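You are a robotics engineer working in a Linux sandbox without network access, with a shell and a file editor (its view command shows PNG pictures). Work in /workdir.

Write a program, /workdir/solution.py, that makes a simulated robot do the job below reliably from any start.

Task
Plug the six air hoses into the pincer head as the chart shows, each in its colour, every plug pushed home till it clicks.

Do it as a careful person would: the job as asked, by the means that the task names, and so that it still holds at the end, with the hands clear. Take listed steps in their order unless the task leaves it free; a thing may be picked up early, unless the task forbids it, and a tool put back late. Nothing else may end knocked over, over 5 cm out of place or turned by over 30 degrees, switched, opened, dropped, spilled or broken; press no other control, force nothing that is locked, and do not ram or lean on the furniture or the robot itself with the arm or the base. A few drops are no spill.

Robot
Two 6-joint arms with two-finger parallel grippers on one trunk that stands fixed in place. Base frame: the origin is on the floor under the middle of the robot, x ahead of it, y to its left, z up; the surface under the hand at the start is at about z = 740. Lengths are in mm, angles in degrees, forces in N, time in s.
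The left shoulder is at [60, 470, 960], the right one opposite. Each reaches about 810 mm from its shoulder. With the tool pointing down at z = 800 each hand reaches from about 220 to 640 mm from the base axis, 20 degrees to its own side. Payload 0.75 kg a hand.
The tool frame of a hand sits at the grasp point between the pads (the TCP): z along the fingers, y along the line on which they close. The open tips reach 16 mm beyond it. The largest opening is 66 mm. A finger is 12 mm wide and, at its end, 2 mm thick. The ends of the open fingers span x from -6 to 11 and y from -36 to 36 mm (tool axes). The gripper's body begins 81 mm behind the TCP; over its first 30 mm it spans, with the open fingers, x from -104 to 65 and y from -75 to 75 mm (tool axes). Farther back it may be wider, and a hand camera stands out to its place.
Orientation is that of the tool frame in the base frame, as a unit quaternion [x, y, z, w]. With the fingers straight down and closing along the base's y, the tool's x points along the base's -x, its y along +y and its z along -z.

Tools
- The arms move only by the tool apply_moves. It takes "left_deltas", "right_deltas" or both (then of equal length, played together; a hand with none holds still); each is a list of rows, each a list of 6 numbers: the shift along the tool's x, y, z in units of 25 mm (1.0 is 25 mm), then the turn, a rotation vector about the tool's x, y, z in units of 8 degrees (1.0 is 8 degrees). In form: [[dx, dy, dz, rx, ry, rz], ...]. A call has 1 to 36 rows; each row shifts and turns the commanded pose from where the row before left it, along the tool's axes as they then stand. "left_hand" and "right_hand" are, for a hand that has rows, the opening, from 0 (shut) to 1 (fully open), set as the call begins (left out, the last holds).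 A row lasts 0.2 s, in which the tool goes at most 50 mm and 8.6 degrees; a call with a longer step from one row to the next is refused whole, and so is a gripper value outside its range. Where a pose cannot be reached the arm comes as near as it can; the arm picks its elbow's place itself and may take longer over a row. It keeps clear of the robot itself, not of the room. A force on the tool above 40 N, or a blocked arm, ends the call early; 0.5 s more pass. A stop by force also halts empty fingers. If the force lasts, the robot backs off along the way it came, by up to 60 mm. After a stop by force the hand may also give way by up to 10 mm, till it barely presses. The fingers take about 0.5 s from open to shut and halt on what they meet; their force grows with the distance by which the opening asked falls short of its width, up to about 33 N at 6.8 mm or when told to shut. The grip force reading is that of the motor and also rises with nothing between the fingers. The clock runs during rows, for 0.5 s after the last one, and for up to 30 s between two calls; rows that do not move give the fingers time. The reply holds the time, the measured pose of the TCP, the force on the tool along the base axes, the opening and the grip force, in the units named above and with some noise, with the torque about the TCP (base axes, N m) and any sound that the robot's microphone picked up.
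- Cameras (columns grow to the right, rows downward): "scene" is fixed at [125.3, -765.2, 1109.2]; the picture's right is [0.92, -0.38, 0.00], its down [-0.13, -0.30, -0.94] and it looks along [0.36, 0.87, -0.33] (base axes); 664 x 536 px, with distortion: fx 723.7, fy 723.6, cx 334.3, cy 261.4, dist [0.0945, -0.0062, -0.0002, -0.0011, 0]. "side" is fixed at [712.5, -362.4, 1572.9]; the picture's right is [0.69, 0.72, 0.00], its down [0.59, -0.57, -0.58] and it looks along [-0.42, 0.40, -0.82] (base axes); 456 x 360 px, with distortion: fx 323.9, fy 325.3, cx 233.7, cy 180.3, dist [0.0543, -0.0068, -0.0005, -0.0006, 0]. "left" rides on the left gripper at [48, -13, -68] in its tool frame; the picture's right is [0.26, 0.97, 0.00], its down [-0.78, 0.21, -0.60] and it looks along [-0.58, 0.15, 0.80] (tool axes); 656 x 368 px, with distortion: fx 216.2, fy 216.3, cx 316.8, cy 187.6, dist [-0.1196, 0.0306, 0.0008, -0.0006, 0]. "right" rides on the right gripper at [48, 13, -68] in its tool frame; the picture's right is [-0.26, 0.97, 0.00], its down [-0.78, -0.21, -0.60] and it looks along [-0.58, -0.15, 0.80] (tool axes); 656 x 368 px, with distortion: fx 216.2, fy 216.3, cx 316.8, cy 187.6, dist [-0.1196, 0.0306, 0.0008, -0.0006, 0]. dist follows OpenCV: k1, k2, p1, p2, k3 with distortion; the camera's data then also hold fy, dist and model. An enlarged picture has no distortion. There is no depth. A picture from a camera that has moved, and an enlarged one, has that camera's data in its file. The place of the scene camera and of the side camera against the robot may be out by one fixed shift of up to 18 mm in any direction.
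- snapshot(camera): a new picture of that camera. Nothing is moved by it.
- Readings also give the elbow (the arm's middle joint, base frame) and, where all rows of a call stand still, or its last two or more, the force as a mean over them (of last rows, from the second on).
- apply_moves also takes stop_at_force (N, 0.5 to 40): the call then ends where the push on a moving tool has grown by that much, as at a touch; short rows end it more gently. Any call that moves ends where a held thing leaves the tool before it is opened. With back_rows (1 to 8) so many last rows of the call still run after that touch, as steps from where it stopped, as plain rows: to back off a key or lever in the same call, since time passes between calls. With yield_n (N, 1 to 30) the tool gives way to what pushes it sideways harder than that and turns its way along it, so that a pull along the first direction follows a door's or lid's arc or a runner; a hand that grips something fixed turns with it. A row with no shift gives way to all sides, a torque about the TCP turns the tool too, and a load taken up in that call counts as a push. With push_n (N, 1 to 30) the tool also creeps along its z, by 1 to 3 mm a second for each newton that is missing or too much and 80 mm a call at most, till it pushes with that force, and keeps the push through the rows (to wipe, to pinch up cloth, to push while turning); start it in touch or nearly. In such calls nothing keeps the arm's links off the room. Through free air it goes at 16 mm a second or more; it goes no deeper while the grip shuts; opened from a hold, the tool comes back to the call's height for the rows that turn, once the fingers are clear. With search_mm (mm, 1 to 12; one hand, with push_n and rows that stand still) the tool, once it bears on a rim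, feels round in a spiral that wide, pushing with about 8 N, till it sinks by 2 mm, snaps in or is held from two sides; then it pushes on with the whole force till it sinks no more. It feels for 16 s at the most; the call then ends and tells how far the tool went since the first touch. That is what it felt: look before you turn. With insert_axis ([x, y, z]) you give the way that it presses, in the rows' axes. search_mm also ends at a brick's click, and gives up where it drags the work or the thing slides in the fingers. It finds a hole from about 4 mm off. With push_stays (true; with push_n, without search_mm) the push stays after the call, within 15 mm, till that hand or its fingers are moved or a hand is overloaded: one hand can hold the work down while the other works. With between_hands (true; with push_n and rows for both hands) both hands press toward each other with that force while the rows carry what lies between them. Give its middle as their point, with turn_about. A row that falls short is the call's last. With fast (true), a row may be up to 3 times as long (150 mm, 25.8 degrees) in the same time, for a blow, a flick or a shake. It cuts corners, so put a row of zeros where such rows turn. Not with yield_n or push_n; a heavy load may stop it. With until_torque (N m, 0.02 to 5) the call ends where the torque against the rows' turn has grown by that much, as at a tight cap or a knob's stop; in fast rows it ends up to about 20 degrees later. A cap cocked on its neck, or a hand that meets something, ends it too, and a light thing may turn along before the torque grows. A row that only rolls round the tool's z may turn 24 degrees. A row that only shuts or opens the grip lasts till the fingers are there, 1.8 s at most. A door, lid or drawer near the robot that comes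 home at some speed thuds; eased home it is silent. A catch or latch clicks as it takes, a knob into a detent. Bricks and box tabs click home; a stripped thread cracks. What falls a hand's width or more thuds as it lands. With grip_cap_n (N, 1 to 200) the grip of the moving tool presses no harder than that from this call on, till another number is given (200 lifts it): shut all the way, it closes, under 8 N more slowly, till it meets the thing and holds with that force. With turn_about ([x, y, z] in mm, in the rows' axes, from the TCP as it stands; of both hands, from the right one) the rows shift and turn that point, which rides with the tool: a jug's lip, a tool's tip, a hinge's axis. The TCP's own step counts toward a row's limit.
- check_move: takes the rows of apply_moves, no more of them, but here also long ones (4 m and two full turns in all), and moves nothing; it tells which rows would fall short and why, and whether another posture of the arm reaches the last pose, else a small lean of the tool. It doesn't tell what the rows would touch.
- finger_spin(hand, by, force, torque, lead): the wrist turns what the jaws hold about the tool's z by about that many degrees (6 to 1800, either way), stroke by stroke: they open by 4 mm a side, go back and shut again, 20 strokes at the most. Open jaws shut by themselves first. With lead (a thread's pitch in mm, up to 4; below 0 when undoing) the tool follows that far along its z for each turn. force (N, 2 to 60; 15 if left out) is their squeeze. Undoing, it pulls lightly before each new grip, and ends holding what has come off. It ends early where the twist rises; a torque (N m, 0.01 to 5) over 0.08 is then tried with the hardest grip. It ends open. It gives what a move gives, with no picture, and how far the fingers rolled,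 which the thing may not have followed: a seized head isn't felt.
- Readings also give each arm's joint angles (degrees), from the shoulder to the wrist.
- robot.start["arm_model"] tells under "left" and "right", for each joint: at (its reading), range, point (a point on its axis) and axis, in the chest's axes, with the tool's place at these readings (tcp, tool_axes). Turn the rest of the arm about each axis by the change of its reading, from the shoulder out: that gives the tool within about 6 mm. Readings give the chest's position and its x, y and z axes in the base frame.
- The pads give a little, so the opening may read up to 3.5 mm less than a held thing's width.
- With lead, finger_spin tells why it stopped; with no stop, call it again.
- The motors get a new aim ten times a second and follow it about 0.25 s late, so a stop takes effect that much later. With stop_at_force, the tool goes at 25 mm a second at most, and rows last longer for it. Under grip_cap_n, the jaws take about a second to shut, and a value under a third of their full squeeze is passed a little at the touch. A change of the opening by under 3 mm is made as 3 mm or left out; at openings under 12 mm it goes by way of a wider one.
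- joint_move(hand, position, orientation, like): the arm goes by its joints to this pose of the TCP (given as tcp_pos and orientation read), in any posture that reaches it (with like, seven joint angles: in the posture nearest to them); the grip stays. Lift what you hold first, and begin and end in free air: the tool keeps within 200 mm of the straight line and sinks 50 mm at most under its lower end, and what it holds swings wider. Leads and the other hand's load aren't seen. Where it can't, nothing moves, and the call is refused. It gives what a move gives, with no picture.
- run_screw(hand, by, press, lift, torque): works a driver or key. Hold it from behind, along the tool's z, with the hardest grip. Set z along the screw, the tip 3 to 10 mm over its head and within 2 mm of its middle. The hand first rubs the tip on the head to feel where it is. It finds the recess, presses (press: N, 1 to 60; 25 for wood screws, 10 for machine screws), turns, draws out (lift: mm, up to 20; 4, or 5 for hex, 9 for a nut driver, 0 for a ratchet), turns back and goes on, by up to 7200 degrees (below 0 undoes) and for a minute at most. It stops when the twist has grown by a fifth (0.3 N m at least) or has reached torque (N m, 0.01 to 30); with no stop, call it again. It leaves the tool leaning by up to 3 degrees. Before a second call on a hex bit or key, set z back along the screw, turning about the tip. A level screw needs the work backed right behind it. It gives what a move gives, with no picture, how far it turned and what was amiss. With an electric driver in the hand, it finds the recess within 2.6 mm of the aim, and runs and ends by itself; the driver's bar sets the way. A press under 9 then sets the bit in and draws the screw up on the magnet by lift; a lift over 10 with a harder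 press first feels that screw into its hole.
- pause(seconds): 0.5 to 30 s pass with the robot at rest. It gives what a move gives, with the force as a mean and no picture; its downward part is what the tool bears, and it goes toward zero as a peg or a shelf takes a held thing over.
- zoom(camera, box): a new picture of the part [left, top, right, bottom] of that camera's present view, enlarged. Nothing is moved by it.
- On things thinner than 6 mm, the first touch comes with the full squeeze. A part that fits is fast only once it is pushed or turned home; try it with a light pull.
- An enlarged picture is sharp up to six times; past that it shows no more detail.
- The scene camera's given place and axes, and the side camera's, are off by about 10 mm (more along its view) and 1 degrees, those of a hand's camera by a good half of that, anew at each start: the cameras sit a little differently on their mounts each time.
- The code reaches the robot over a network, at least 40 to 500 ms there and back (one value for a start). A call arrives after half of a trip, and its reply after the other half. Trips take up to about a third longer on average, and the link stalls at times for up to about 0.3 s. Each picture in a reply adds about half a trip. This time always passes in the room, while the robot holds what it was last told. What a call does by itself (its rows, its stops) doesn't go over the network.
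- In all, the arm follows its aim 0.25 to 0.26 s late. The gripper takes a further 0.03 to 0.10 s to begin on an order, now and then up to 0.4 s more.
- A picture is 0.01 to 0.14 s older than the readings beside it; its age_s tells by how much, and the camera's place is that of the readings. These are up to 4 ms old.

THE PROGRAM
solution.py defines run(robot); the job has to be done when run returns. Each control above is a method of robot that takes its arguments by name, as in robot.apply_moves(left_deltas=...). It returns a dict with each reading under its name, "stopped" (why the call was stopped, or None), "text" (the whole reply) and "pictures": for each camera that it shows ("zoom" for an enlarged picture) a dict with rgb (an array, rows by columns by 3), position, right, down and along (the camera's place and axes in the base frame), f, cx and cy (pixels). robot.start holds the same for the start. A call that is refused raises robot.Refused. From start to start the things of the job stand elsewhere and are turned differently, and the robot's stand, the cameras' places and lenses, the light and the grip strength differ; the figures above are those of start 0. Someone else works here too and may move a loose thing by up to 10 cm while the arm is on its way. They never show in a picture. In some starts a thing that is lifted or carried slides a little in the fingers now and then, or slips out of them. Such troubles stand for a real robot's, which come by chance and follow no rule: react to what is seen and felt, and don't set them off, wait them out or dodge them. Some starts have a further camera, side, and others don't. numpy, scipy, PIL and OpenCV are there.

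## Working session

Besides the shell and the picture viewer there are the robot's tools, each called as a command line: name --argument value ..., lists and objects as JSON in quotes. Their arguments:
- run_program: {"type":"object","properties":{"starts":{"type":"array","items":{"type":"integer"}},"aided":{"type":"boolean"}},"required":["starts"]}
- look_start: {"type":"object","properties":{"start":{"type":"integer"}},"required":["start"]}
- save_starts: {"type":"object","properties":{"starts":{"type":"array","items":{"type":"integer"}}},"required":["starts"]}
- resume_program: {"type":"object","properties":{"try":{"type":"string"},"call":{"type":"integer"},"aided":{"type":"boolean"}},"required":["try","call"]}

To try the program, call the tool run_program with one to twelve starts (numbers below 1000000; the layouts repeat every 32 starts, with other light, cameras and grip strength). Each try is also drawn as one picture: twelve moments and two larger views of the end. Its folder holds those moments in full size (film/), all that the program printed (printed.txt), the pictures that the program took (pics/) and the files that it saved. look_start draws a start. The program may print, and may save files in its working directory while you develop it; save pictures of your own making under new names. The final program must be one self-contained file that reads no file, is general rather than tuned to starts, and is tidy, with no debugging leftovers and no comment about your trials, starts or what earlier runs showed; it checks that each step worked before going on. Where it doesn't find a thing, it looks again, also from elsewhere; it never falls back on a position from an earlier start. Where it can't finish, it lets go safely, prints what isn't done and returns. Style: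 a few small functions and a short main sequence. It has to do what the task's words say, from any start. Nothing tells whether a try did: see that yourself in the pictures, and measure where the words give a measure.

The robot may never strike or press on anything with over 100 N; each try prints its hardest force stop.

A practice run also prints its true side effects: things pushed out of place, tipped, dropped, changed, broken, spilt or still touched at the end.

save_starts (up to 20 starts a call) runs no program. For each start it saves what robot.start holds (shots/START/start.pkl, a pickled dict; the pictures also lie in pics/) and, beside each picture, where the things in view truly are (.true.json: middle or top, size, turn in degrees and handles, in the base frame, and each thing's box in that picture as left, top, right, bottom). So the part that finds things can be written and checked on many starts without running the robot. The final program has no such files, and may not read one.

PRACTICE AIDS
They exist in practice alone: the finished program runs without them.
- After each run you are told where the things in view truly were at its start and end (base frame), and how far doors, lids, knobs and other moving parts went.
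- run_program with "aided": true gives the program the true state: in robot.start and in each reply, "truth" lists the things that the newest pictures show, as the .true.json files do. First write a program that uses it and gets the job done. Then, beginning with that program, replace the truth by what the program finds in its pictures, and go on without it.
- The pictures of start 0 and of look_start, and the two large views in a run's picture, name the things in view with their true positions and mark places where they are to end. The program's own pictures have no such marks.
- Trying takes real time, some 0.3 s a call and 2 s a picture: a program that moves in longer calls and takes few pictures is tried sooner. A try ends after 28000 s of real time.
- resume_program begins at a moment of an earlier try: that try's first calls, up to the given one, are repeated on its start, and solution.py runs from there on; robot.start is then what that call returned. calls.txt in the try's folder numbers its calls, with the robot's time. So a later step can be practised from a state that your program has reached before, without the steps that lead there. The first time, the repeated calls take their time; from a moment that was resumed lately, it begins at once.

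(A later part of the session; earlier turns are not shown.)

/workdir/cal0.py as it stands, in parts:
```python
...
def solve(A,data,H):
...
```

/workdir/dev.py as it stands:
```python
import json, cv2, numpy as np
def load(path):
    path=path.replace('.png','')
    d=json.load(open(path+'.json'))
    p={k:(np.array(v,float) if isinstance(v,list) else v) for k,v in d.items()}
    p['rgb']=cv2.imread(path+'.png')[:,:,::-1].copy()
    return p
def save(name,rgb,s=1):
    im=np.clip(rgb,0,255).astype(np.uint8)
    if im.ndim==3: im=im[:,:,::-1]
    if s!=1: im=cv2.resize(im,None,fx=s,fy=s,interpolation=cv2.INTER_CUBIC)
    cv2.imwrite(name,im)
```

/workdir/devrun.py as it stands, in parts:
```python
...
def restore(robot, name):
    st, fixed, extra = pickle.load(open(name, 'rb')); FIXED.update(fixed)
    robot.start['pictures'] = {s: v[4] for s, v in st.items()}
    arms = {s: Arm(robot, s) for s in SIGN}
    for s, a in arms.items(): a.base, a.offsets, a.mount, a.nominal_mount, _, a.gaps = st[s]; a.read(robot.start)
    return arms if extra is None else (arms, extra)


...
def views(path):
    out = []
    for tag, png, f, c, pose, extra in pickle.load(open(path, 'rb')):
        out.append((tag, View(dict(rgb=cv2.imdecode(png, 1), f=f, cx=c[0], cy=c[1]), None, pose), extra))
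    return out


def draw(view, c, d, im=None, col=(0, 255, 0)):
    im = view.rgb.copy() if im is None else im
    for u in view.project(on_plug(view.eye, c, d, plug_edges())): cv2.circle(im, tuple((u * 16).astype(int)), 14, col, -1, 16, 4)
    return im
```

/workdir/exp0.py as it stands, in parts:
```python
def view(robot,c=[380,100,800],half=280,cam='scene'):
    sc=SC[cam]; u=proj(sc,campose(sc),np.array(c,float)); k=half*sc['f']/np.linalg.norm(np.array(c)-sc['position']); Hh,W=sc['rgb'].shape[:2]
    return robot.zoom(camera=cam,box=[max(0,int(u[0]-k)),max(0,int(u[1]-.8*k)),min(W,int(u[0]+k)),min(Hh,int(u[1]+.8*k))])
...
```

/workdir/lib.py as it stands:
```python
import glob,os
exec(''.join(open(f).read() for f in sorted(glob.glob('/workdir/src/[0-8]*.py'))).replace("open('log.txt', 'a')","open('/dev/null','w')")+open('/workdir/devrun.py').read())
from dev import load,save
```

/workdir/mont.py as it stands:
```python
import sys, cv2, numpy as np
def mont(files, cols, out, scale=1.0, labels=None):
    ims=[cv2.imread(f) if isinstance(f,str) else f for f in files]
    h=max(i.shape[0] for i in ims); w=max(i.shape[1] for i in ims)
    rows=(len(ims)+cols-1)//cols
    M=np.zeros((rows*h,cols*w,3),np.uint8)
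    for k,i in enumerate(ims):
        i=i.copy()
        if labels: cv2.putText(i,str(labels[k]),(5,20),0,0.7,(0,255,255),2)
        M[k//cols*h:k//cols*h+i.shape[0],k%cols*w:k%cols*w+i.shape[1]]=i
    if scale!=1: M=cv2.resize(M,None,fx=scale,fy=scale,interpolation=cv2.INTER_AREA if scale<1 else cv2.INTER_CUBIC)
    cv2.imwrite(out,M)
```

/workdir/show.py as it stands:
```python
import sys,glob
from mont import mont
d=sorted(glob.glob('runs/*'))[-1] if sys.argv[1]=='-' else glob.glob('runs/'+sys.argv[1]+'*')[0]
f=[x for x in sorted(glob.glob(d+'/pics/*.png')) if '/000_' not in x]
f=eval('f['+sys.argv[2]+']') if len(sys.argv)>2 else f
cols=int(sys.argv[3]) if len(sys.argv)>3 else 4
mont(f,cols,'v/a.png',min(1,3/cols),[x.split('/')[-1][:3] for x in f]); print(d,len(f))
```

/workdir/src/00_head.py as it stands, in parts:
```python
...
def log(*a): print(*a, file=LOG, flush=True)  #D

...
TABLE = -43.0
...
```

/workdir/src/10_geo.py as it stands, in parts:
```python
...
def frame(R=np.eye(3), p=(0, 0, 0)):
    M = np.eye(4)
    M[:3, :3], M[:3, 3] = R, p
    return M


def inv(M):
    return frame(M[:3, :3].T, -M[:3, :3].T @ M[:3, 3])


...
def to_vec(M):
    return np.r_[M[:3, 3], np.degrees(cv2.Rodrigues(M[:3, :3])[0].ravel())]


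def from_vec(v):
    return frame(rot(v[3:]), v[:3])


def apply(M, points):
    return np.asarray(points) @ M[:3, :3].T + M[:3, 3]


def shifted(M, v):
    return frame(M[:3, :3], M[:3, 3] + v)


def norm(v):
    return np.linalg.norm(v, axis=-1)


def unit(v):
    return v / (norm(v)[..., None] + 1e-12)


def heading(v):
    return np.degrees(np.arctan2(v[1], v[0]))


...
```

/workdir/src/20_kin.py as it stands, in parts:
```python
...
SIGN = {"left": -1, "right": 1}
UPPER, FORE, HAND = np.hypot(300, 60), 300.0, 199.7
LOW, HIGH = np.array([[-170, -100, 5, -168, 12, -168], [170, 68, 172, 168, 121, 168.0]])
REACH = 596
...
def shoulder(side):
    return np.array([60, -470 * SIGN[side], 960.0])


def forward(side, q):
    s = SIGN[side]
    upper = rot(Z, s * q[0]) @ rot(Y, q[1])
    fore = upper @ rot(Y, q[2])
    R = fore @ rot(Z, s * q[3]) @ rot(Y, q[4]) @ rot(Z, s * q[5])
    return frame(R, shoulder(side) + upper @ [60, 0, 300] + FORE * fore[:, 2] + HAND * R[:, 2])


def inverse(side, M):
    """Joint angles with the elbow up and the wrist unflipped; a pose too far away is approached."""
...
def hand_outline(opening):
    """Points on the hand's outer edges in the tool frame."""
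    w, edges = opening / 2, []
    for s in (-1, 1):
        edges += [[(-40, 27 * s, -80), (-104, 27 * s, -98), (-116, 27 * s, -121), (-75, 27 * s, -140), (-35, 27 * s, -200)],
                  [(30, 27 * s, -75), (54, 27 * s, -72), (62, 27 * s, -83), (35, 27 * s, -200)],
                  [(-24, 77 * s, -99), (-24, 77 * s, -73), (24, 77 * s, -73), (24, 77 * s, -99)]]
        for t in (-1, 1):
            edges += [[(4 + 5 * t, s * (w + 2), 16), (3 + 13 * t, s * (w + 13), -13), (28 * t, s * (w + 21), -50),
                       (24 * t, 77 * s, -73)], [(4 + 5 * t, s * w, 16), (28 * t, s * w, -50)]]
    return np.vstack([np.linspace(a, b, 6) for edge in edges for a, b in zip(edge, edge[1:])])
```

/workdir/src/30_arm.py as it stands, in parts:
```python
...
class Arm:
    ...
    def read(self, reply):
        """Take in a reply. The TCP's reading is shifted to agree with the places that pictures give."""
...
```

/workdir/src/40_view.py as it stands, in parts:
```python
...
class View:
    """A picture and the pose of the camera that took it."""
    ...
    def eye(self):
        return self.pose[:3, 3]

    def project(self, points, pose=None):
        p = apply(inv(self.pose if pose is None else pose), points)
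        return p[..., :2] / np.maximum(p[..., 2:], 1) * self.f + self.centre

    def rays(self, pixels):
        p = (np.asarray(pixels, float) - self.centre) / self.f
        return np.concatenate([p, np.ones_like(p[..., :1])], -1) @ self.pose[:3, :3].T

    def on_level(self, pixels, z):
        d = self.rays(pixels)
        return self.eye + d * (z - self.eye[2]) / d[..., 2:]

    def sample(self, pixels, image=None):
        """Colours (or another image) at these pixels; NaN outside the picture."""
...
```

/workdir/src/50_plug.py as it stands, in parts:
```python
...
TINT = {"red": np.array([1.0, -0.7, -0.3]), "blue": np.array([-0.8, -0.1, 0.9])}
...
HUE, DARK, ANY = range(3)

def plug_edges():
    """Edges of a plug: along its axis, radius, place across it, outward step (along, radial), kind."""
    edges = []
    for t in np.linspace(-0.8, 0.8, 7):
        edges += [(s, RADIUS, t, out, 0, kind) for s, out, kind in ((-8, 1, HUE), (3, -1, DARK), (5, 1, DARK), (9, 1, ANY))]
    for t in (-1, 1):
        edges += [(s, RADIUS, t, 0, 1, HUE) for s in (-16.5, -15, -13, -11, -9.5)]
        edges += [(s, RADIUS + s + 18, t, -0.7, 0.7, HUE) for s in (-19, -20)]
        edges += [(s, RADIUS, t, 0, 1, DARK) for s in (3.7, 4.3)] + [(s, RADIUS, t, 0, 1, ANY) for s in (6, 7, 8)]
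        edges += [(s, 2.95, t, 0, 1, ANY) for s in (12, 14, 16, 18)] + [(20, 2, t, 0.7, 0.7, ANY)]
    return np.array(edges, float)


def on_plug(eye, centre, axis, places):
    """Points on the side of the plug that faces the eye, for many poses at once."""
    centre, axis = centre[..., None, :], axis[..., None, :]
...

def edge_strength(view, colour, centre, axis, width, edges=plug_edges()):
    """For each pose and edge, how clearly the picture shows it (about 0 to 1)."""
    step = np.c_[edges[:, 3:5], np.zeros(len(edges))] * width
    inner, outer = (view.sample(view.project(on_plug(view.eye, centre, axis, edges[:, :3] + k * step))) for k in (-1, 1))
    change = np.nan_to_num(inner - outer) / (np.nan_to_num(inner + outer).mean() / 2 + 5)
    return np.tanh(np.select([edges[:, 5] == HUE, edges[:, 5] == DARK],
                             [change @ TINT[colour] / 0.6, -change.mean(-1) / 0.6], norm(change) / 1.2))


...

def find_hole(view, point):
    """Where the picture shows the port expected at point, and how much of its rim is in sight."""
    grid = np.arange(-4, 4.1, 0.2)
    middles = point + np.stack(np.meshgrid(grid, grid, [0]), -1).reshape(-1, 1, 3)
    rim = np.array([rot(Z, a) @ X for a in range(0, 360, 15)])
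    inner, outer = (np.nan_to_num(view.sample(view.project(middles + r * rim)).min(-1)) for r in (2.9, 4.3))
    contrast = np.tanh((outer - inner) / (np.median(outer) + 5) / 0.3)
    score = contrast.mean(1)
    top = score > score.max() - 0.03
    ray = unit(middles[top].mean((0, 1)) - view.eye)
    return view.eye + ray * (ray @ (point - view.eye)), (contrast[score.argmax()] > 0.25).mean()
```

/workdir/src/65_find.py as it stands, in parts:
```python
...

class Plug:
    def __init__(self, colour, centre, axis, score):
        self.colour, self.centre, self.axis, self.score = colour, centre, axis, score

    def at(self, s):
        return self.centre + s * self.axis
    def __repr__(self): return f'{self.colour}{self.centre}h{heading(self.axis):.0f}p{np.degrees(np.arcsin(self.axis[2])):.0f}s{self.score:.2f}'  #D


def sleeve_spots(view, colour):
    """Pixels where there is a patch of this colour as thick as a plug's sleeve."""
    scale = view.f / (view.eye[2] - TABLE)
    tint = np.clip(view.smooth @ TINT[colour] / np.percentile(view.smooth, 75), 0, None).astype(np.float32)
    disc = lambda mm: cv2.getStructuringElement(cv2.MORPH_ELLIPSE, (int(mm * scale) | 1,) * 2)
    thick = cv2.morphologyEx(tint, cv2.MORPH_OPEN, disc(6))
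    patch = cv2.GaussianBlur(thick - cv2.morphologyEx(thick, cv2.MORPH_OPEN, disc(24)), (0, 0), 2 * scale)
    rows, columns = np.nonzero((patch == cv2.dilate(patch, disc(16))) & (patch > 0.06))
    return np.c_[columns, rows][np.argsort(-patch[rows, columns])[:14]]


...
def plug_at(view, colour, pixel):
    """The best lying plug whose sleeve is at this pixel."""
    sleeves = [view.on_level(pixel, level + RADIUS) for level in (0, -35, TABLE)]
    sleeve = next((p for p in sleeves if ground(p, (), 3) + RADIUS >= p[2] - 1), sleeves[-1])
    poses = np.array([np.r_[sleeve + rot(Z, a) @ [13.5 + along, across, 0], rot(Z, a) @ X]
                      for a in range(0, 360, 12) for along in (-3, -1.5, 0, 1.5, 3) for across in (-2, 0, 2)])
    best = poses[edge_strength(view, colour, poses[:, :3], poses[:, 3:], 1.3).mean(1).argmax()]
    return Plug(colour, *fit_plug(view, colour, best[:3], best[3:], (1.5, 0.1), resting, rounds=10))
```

resume_program --try "025_start6" --call 82 --aided true

```text
start 6: the program ran to its end; ended at 279 s after 28 calls; force stops 0; side effects: wh plug2a is still touched; picture: runs/026_start6/film.png
truly, at the start (base frame, mm): blue air hose middle [341.0, 289.0, 743.0]; blue hose plug middle [280.0, 208.0, 747.0], turned -25.0 degrees; blue hose plug middle [320.0, 190.0, 747.0], turned -24.0 degrees; red air hose middle [413.0, 308.0, 743.0]; red hose plug middle [376.0, 214.0, 747.0], turned -8.0 degrees; red hose plug middle [420.0, 207.0, 747.0], turned 172.0 degrees; red air hose middle [531.0, 245.0, 743.0]; red hose plug middle [472.0, 164.0, 747.0], turned -23.0 degrees; red hose plug middle [512.0, 146.0, 747.0], turned 156.0 degrees; red air hose middle [255.0, -331.0, 743.0]; red hose plug middle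 [254.0, -230.0, 747.0], turned 166.0 degrees; red hose plug middle [298.0, -239.0, 747.0], turned 167.0 degrees; blue air hose middle [409.0, -411.0, 743.0]; blue hose plug middle [382.0, -314.0, 747.0], turned 172.0 degrees; blue hose plug middle [426.0, -311.0, 747.0], turned 3.0 degrees; blue air hose middle [527.0, -355.0, 743.0]
truly, at the end (base frame, mm): blue air hose middle [341.0, 289.0, 743.0]; blue hose plug middle [280.0, 208.0, 747.0], turned -25.0 degrees; blue hose plug middle [320.0, 190.0, 747.0], turned -24.0 degrees; red air hose middle [413.0, 308.0, 743.0]; red hose plug middle [376.0, 214.0, 747.0], turned -8.0 degrees; red hose plug middle [420.0, 207.0, 747.0], turned 172.0 degrees; red air hose middle [338.0, 29.0, 1129.0]; red hose plug middle [366.0, -4.0, 1291.0], turned 120.0 degrees; red hose plug middle [349.0, 38.0, 954.0], turned 113.0 degrees; red air hose middle [255.0, -331.0, 743.0]; red hose plug middle [254.0, -230.0, 747.0], turned 166.0 degrees; red hose plug middle [298.0, -239.0, 747.0], turned 167.0 degrees; blue air hose middle [409.0, -411.0, 743.0]; blue hose plug middle [382.0, -314.0, 747.0], turned 172.0 degrees; blue hose plug middle [426.0, -311.0, 747.0], turned 3.0 degrees; blue air hose middle [527.0, -355.0, 743.0]
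```

```bash
cd /workdir && cat runs/026_start6/log.txt | cut -c1-200; python3 show.py 026 "-13:" 4
```

```text
travel 15 lift 0.0 0.0 0.0
   r 222.3 p [ -2.5 -49.6 223. ] e [ 2.8 -6.3 -4.1] F [-3.8 -3.7 -0.8] q [ 43   1 112  48  36 -68] w 65.9 
travel 17 lift 0.0 0.0 0.0
   l 230.1 p [ 94.5 258.5 399.1] e [-5.5 -1.5 -0.9] F [ 1.  -0.6 -2.4] q [ 14  -7 105  83  56  87] w 12.4 
travel 13 lift 0.0 0.0 0.0
   l 236.3 p [ 19.1  63.6 499.8] e [-0.9  3.6  4.8] F [-3.3  5.3 -4.1] q [ 55  -1  84  19  13 160] w 12.4 
travel 20 lift 0.0 0.0 0.0
   r 271.2 p [-49.2 -11.8 226.6] e [ 4.3  5.  -0.4] F [3.4 5.3 0.7] q [ 66  -1 115 -33  23  41] w 65.9 
travel 24 lift 0.0 0.0 0.0
   r 278.2 p [ 42.7 -42.1 228.1] e [-6.9 -0.1  1.1] F [-6.5 -3.2 -1. ] q [ 33  20  86  51  71 -94] w 65.9 
runs/026_start6 13
```

View /workdir/v/a.png

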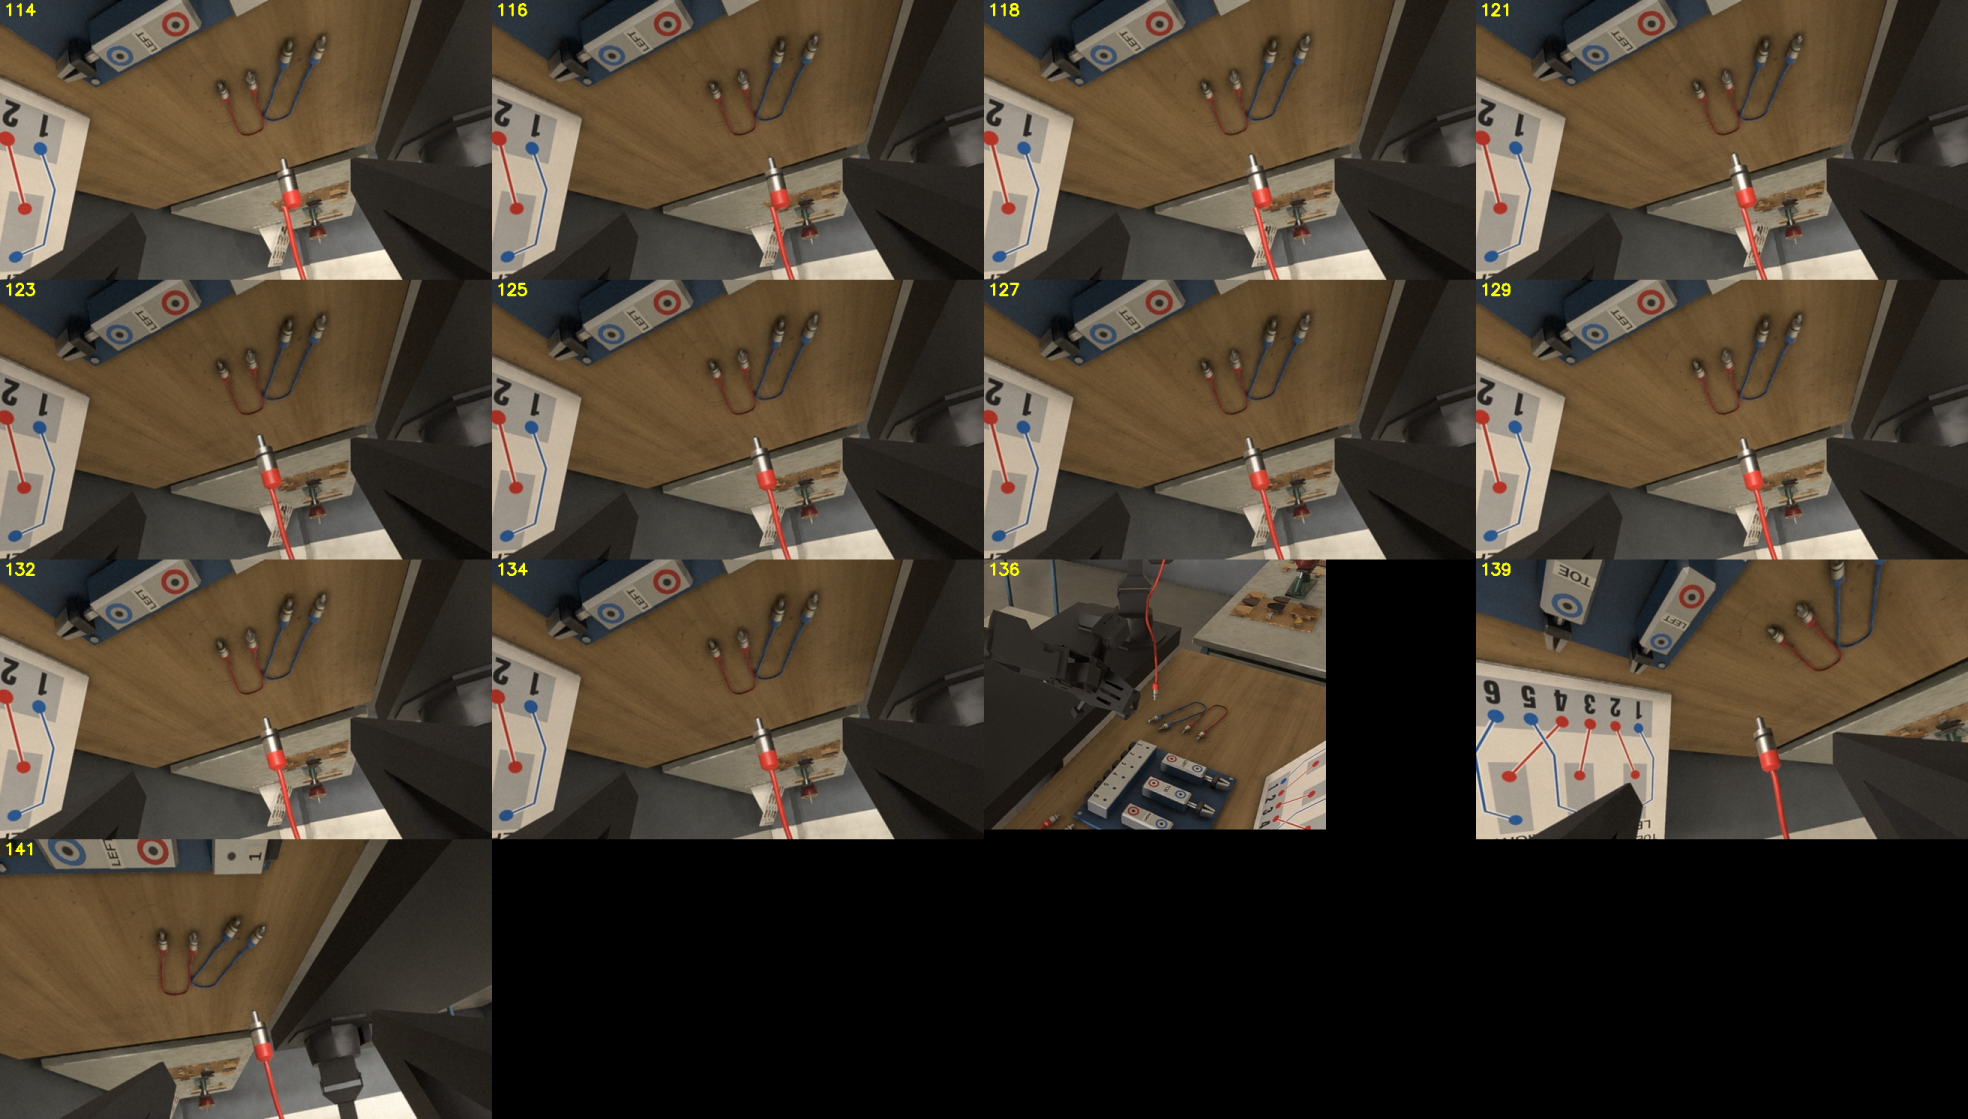

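```bash
cd /workdir && python3 - <<'E'
s=open('src/50_plug.py').read()
a=s.index('def edge_strength'); b=s.index('def find_hole')
s=s[:a]+'''def edge_strength(view, colour, centre, axis, width):
    """For each pose and edge, how clearly the picture shows it (about 0 to 1)."""
    width = max(width, 1.2 * np.median(norm(centre - view.eye)) / view.f)
    step = np.c_[EDGES[:, 3:5], np.zeros(len(EDGES))] * width
    inner, outer = (view.sample(view.project(on_plug(view.eye, centre, axis, EDGES[:, :3] + k * step))) for k in (-1, 1))
    change = np.nan_to_num(np.log((inner + 12) / (outer + 12)))
    return np.tanh(np.select([EDGES[:, 5] == HUE, EDGES[:, 5] == DARK],
                             [change @ TINT[colour] / 0.6, -change.mean(-1) / 0.5], norm(change) / 0.8))


def fit_plug(views, guess, spread, penalty=lambda centres, axes: 0, rounds=20):
    """Search round a guess for the pose whose edges show best in these views."""
    random = np.random.default_rng(0)
    mean, cov = np.r_[guess.centre, guess.axis], np.diag(np.square(np.repeat(spread, 3)))
    for width in np.r_[np.geomspace(1.2, 0.22, rounds - 4), [0.22] * 4]:
        poses = random.multivariate_normal(mean, cov, 500)
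        poses[0] = mean
        poses[:, 3:] = unit(poses[:, 3:])
        scores = np.mean([edge_strength(view, guess.colour, poses[:, :3], poses[:, 3:], width) for view in views], (0, 2))
        best = np.argsort(penalty(poses[:, :3], poses[:, 3:]) - scores)[:40]
        mean = poses[best].mean(0)
        cov = 0.25 * cov + 0.9 * np.cov(poses[best].T)
    return Plug(guess.colour, mean[:3], unit(mean[3:]), scores[best].mean())


'''+s[b:]
s=s.replace('''    return np.array(edges, float)
''','''    return np.array(edges, float)


EDGES = plug_edges()
''')
s=s.replace('''def plug_edges():''','''class Plug:
    """A plug's colour, its centre, and its axis, which points to the tip."""

    def __init__(self, colour, centre, axis, score=0):
        self.colour, self.centre, self.axis, self.score = colour, centre, axis, score

    def at(self, s):
        return self.centre + s * self.axis

    def moved(self, M):
        return Plug(self.colour, apply(M, self.centre), M[:3, :3] @ self.axis, self.score)
    def __repr__(self): return f'{self.colour}{self.centre}h{heading(self.axis):.0f}p{np.degrees(np.arcsin(self.axis[2])):.0f}s{self.score:.2f}'  #D


def plug_edges():''')
open('src/50_plug.py','w').write(s)
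s=open('src/65_find.py').read()
a=s.index('class Plug'); b=s.index('def sleeve_spots')
s=s[:a]+s[b:]
s=s.replace("return Plug(colour, *fit_plug(view, colour, best[:3], best[3:], (1.5, 0.1), resting, rounds=10))","return fit_plug([view], Plug(colour, best[:3], best[3:]), (1.5, 0.1), resting, rounds=10)")
open('src/65_find.py','w').write(s)
E
cat > t.py <<'E'
from lib import *
import time
np.set_printoptions(precision=2)
def show(tag,p,M):
    q=p.moved(inv(M)); print(tag,q.centre,'tip',q.at(21),'ang %.1f %.1f s %.2f'%(heading(q.axis[[0,2]]),np.degrees(q.axis[1]),q.score))
for run in ('021','025'):
    V={t:(v,e) for t,v,e in views(f'runs/{run}_start6/views.pkl')}
    k='s' if run=='021' else 'a'
    (o,(M,c,d)),(e,_)=V[k+'o'],V[k+'e']; g=Plug('red',c,d).moved(M)
    for sp in ((1,.03),(2.5,.1),(4,.2)):
        show(run+' own',fit_plug([o],g,sp),M)
    show('eye',fit_plug([e],g,(2.5,.1)),M)
    for sp in ((1,.03),(4,.2)): show('both',fit_plug([o,e],g,sp),M)
    show('prior',g,M)
V=views('runs/026_start6/views.pkl')
g=Plug('red',np.array([9,90,170.]),-Z)
for t,v,e in V: t0=time.time(); print(t,e,fit_plug([v],g,(6,.1)),round(time.time()-t0,2))
print(fit_plug([x[1] for x in V[-3:]],g,(6,.1)))
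E
python3 t.py
```

```text
021 own [ 1.89  0.57 17.99] tip [19.32 -0.05 29.69] ang 33.9 -1.7 s 0.41
021 own [ 1.93  0.41 17.89] tip [19.33 -0.05 29.64] ang 34.0 -1.2 s 0.44
021 own [ 1.99  0.32 17.77] tip [19.35 -0.07 29.59] ang 34.2 -1.1 s 0.45
eye [ 5.19  2.3  15.27] tip [20.47  0.77 29.59] ang 43.1 -4.2 s 0.38
both [ 3.31  0.17 14.74] tip [19.71 -0.27 27.85] ang 38.7 -1.2 s 0.31
both [ 3.21 -0.4  14.41] tip [19.21 -0.13 28.01] ang 40.4 0.7 s 0.35
prior [ 2.36  0.52 15.12] tip [18.48  0.24 28.57] ang 39.8 -0.8 s 0.00
025 own [ 8.77 -0.28 16.57] tip [24.1   0.34 30.91] ang 43.1 1.7 s 0.47
025 own [ 8.2   0.16 18.86] tip [24.68  0.16 31.87] ang 38.3 0.0 s 0.48
025 own [ 8.2   0.16 18.86] tip [24.68  0.16 31.88] ang 38.3 0.0 s 0.48
eye [ 8.96 -0.58 17.61] tip [24.28 -1.72 31.92] ang 43.1 -3.1 s 0.45
both [ 8.69 -0.32 17.55] tip [24.66  0.14 31.19] ang 40.5 1.3 s 0.40
both [ 8.71 -0.24 17.63] tip [24.87  0.11 31.04] ang 39.7 1.0 s 0.40
prior [ 8.25 -0.13 17.78] tip [24.48  0.1  31.11] ang 39.4 0.6 s 0.00
t0 (238.4,) red[  1.56 103.54 169.72]h17p-87s0.64 0.17
t1 (240.6,) red[  4.41 100.84 168.08]h-81p-79s0.59 0.17
t2 (242.7,) red[  9.57  86.34 169.69]h-48p-84s0.58 0.17
t3 (244.9,) red[ 15.13  83.53 168.14]h-68p-79s0.63 0.18
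t4 (247.0,) red[ 14.34  82.75 169.88]h-59p-80s0.59 0.17
t5 (249.1,) red[ 12.98  89.97 169.91]h-53p-83s0.62 0.17
t6 (253.0,) red[ 12.82  92.03 169.6 ]h-58p-82s0.62 0.17
t7 (256.9,) red[ 11.56  94.19 169.88]h-62p-81s0.61 0.17
t8 (260.9,) red[ 12.22  93.6  169.69]h-60p-81s0.61 0.17
t9 (264.8,) red[ 12.02  93.65 169.91]h-62p-81s0.62 0.17
y50 (0,) red[ 10.04  87.7  172.06]h-62p-88s0.66 0.17
y110 (0,) red[ 10.89  89.1  171.31]h-45p-82s0.62 0.17
red[ 10.85  89.07 171.7 ]h-19p-87s0.61
```

```bash
cd /workdir && cat > src/30_arm.py <<'E'


# ---------------------------------------------------------------- arms

class Trouble(Exception):
    """A step did not work out."""


def camera_pose(picture):
    U, _, V = np.linalg.svd(np.array([picture["right"], picture["down"], picture["along"]]).T)
    return frame(U @ V, picture["position"])


class Arm:
    """One arm in the head's frame. Its true pose is the reading corrected by the calibration."""

    def __init__(self, robot, side):
        self.robot, self.side, self.sign = robot, side, SIGN[side]
        self.lens, self.gaps = robot.start["pictures"][side], [np.zeros(3)]
        self.read(robot.start)
        self.base, self.offsets = frame(p=(-400, 0, TABLE - 740)), np.zeros(6)
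        turn = inv(self.tcp) @ camera_pose(self.lens)
        self.mount = self.nominal_mount = frame(turn[:3, :3], (47.5, 12.6 * self.sign, -67.6))
        self.other = self.held = None

    def read(self, reply):
        """Take in a reply. The TCP's reading is shifted to agree with the places that pictures give."""
        turn = Rotation.from_quat(reply[self.side + "_orientation"]).as_matrix()
        self.tcp = frame(turn, reply[self.side + "_tcp_pos"])
        self.reading = inverse(self.side, shifted(self.tcp, np.median(self.gaps, 0)))
        self.force = np.array(reply.get(self.side + "_mean force", reply[self.side + "_contact_force"]))  #D
        self.width = reply[self.side + "_gripper_width"]
        self.reply = reply

    @property
    def q(self):
        return self.reading + self.offsets

    @property
    def pose(self):
        return self.at(self.q)

    @property
    def plug(self):
        """The held plug in the head's frame (held is the same in the tool's frame)."""
        return self.held.moved(self.pose)

    def at(self, q):
        return self.base @ forward(self.side, q)

    def joints(self, M):
        return inverse(self.side, inv(self.base) @ M)

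    def azimuth(self, point):
        """The heading from the shoulder to a point."""
        return heading(point - apply(self.base, shoulder(self.side)))

    def room(self, M):
        """Degrees to the nearest joint limit; negative where the pose is out of reach."""
        reading = self.joints(M) - self.offsets
        stretch = REACH - norm(apply(inv(self.base) @ M, -HAND * Z) - shoulder(self.side))
        return min((reading - LOW).min(), (HIGH - reading).min(), stretch / 2)

    def with_wrist(self, q, position):
        """Keep the wrist angles of q and bring the TCP to position with the first three joints."""
        q = q.copy()
        for _ in range(10):
            q[:3] += 0.7 * (self.joints(frame(self.at(q)[:3, :3], position)) - q)[:3]
        return q

    def rows(self, waypoints, step, start=None):
        """Rows through joint waypoints. Starting from the measured pose takes up what the joints lag."""
        rows, q0 = [], self.reading if start is None else start - self.offsets
        for q1 in np.reshape(waypoints, (-1, 6)) - self.offsets:
            gap = to_vec(inv(forward(self.side, q0)) @ forward(self.side, q1))
            n = int(max(norm(gap[:3]) / step, norm(gap[3:]) / 6.5, abs(q1 - q0).max() / 10)) + 1
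            poses = [forward(self.side, q) for q in np.linspace(q0, q1, n + 1)]
            rows += [(to_vec(inv(a) @ b) / [25, 25, 25, 8, 8, 8]).tolist() for a, b in zip(poses, poses[1:])]
            q0 = q1
        self.target = self.at(q0 + self.offsets)[:3, 3]  #D
        return rows

    def play(self, waypoints, opening=None, still=1, step=30, start=None):
        options = {} if opening is None else {self.side + "_hand": opening / 66}
        send({self: self.rows(waypoints, step, start)}, still, **options)

    def line(self, M):
        """Joint waypoints that take the TCP along a straight line."""
        gap = to_vec(inv(self.pose) @ M)
        n = int(max(norm(gap[:3]) / 20, norm(gap[3:]) / 6)) + 1
        return [self.joints(self.pose @ from_vec(gap * k / n)) for k in range(1, n + 1)]

    def straight(self, M, **options):
        self.play(self.line(M), **options)

    def settle(self, M, tolerance=1.0, tries=5):
        """Reach M precisely. Every joint arrives the way it turns in a descent, so its friction repeats."""
        q = self.joints(M)
        rise = self.joints(shifted(M, 8 * Z)) - q
        back = q + rise + np.where(abs(rise) > 0.05, np.sign(rise), -1) * [1.2, 1.0, 0.9, 1.0, 1.0, 1.0]
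        for attempt in range(tries):
            start = self.q if attempt < 2 else (self.q + q) / 2
            self.play([back, back, *np.linspace(back, q, 4)], start=start)
            if norm((self.pose[:3, 3] - M[:3, 3]) * [1, 1, 0.6]) < tolerance:
                break

    def zoom(self, box):
        """An undistorted picture with the calibrated camera pose."""
        picture = self.robot.zoom(camera=self.side, box=[int(b) for b in box])["pictures"]["zoom"]
        tcp = camera_pose(picture) @ inv(self.nominal_mount)
        self.gaps.append(tcp[:3, 3] - self.tcp[:3, 3])
        reading = inverse(self.side, tcp)
        return View(picture, reading, self.at(reading + self.offsets) @ self.mount)

    def look(self, point, radius):
        """An enlarged picture round a point."""
        p = apply(inv(self.pose @ self.mount), point)
        rows, columns = self.lens["rgb"].shape[:2]
        half = np.clip(radius * self.lens["f"] / p[2], 55, 240) * np.array([1, rows / columns])
        middle = p[:2] / p[2] * self.lens["f"] + [self.lens["cx"], self.lens["cy"]]
        middle = np.clip(middle, half, [columns, rows] - half)
        return self.zoom(np.r_[middle - half, middle + half])


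def send(rows, still=1, **options):
    """Play the rows of one arm or of both. A stop, or a plug that is no longer held, is trouble."""
    first = next(iter(rows))
    count = max(map(len, rows.values())) + still
    for i in range(0, count, 36):
        deltas = {arm.side + "_deltas": (own + [[0.0] * 6] * count)[i:min(i + 36, count)] for arm, own in rows.items()}
        reply = first.robot.apply_moves(**deltas, **options)
        for arm in (first, first.other):
            arm.read(reply)
        odd = [l for l in reply['text'].split('\n') if not l.startswith(('time_s', 'left_', 'right_', 'chest', 'left joints', 'right joints'))]  #D
        for a in rows: log('  ', a.side[0], reply['time_s'], 'p', a.pose[:3, 3], 'e', a.pose[:3, 3] - a.target, 'F', a.force, 'q', a.q.round().astype(int), 'w', a.width, reply['stopped'] or '', *odd)  #D
        lost = [arm for arm in (first, first.other) if arm.held and arm.width < 8]
        for arm in lost:
            arm.held = None
        if lost or reply["stopped"]:
            raise Trouble(reply["stopped"] or "a plug slipped out of the fingers")


def both_arms(robot):
    left, right = Arm(robot, "left"), Arm(robot, "right")
    left.other, right.other = right, left
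    return {"left": left, "right": right}
E
python3 - <<'E'
s=open('/workdir/devrun.py').read()
s=s.replace("{s: Arm(robot, s) for s in SIGN}","both_arms(robot)")
s=s.replace('''def draw(view, c, d, im=None, col=(0, 255, 0)):''','''def draw(view, c, d=None, im=None, col=(0, 255, 0)):
    if d is None: c, d = c.centre, c.axis''')
open('/workdir/devrun.py','w').write(s)
s=open('/workdir/src/20_kin.py').read()
a=s.index('    w, edges = opening')
s=s[:a]+'''    w, edges = opening / 2, []
    for y in (-27, 0, 27):
        edges += [[(-40, y, -80), (-104, y, -98), (-116, y, -121), (-75, y, -140), (-35, y, -200)],
                  [(30, y, -75), (54, y, -72), (62, y, -83), (35, y, -200)]]
    for s, t in ((1, 1), (1, -1), (-1, 1), (-1, -1)):
        edges += [[(4 + 5 * t, s * (w + 2), 16), (3 + 13 * t, s * (w + 13), -13), (28 * t, s * (w + 21), -50),
                   (24 * t, 77 * s, -73), (24 * t, 77 * s, -99)], [(4 + 5 * t, s * w, 16), (28 * t, s * w, -50)]]
    return np.vstack([np.linspace(a, b, 6) for edge in edges for a, b in zip(edge, edge[1:])])
'''
open('/workdir/src/20_kin.py','w').write(s)
E
cat > t.py <<'E'
from lib import *
V=[v for t,v,e in views('runs/025_start6/views.pkl') if t in ('0','end')]
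def tri(obs):
    A=np.zeros((3,3));b=np.zeros(3)
    for v,u in obs:
        d=unit(v.rays(u)); P=np.eye(3)-np.outer(d,d); A+=P; b+=P@v.eye
    return np.linalg.solve(A,b)
print(V[2].on_level([154,180],TABLE),V[2].on_level([463,136],TABLE),V[1].on_level([229,141],TABLE))
print(tri([(V[1],[230,290]),(V[2],[450,280])]))
print('dot blue left',tri([(V[1],[193,243]),(V[2],[418,246])]),tri([(V[1],[136,297]),(V[2],[365,295])]),tri([(V[1],[192,186]),(V[2],[423,190])]))
E
python3 t.py
```

```text
[ 326.1 -223.1  -43. ] [285.2 202.3 -43. ] [290.4 207.8 -43. ]
[146.2  36.  160.3]
dot blue left [347.1 133.1  92.4] [399.6  50.7 150.2] [316.6 141.5  16.3]
```

```bash
cd /workdir; ls; ls src runs; wc -l src/*; cat mk.sh; cat devrun.py; cat lib.py
```

```text
__pycache__
base.py
cal0.py
dev.py
devrun.py
e.py
exp0.py
kin.py
lib.py
log.txt
m1.py
mk.sh
mont.py
old
pairs.py
pics
plot.py
runs
shots
show.py
solution.py
src
start0
t.py
t2.py
truth.py
v
vis0.py
vis1.py
runs:
003_start0
004_start0
005_start0
006_start0
006_start3
006_start9
007_start0
008_start6
009_start6
010_start6
011_start6
012_start6
013_start21
013_start6
014_start1
014_start2
014_start4
014_start5
014_start7
014_start8
015_start18
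015_start6
016_start6
017_start6
018_start6
019_start6
020_start0
020_start6
021_start6
022_start6
023_start6
024_start6
025_start6
026_start6

src:
00_head.py
10_geo.py
20_kin.py
30_arm.py
40_view.py
50_plug.py
60_cell.py
65_find.py
70_pick.py
75_insert.py
   21 src/00_head.py
   52 src/10_geo.py
   52 src/20_kin.py
  146 src/30_arm.py
   84 src/40_view.py
   84 src/50_plug.py
   98 src/60_cell.py
   28 src/65_find.py
   55 src/70_pick.py
   17 src/75_insert.py
  637 total
#!/bin/bash
# dev build: library + helpers + experiment
cd /workdir; cat src/[0-8]*.py devrun.py ${1:-e.py} > solution.py; python3 -m py_compile solution.py


FIXED = {}


def dump(arms, name='st.pkl', extra=None):
    pickle.dump(({s: (a.base, a.offsets, a.mount, a.nominal_mount, {k: a.lens[k] for k in ('rgb', 'f', 'cx', 'cy', 'position', 'right', 'down', 'along')}, a.gaps) for s, a in arms.items()}, FIXED, extra), open(name, 'wb'))


def restore(robot, name):
    st, fixed, extra = pickle.load(open(name, 'rb')); FIXED.update(fixed)
    robot.start['pictures'] = {s: v[4] for s, v in st.items()}
    arms = both_arms(robot)
    for s, a in arms.items(): a.base, a.offsets, a.mount, a.nominal_mount, _, a.gaps = st[s]; a.read(robot.start)
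    return arms if extra is None else (arms, extra)


def fresh(robot):
    FIXED.update({k: {n: v[n] for n in ('rgb', 'f', 'cx', 'cy', 'position', 'right', 'down', 'along')} for k, v in robot.start['pictures'].items() if k in ('side', 'scene')})
    return both_arms(robot)


def peek(arm, c, half=200, cam=None):
    cam = cam or ('side' if 'side' in FIXED else 'scene'); c = apply(inv(arm.base), np.array(c, float))
    sc = FIXED[cam]; u = View(sc, None, camera_pose(sc)).project(c); k = half * sc['f'] / norm(c - sc['position']); h, w = sc['rgb'].shape[:2]
    return arm.robot.zoom(camera=cam, box=[max(0, int(u[0] - k)), max(0, int(u[1] - .8 * k)), min(w, int(u[0] + k)), min(h, int(u[1] + .8 * k))])


VIEWS = []


def keep(view, tag, *extra):
    VIEWS.append((tag, cv2.imencode('.png', view.rgb)[1], view.f, view.centre, view.pose, extra))
    pickle.dump(VIEWS, open('views.pkl', 'wb'))
    return view


def views(path):
    out = []
    for tag, png, f, c, pose, extra in pickle.load(open(path, 'rb')):
        out.append((tag, View(dict(rgb=cv2.imdecode(png, 1), f=f, cx=c[0], cy=c[1]), None, pose), extra))
    return out


def draw(view, c, d=None, im=None, col=(0, 255, 0)):
    if d is None: c, d = c.centre, c.axis
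    im = view.rgb.copy() if im is None else im
    for u in view.project(on_plug(view.eye, c, d, plug_edges())): cv2.circle(im, tuple((u * 16).astype(int)), 14, col, -1, 16, 4)
    return im
import glob,os
exec(''.join(open(f).read() for f in sorted(glob.glob('/workdir/src/[0-8]*.py'))).replace("open('log.txt', 'a')","open('/dev/null','w')")+open('/workdir/devrun.py').read())
from dev import load,save
```

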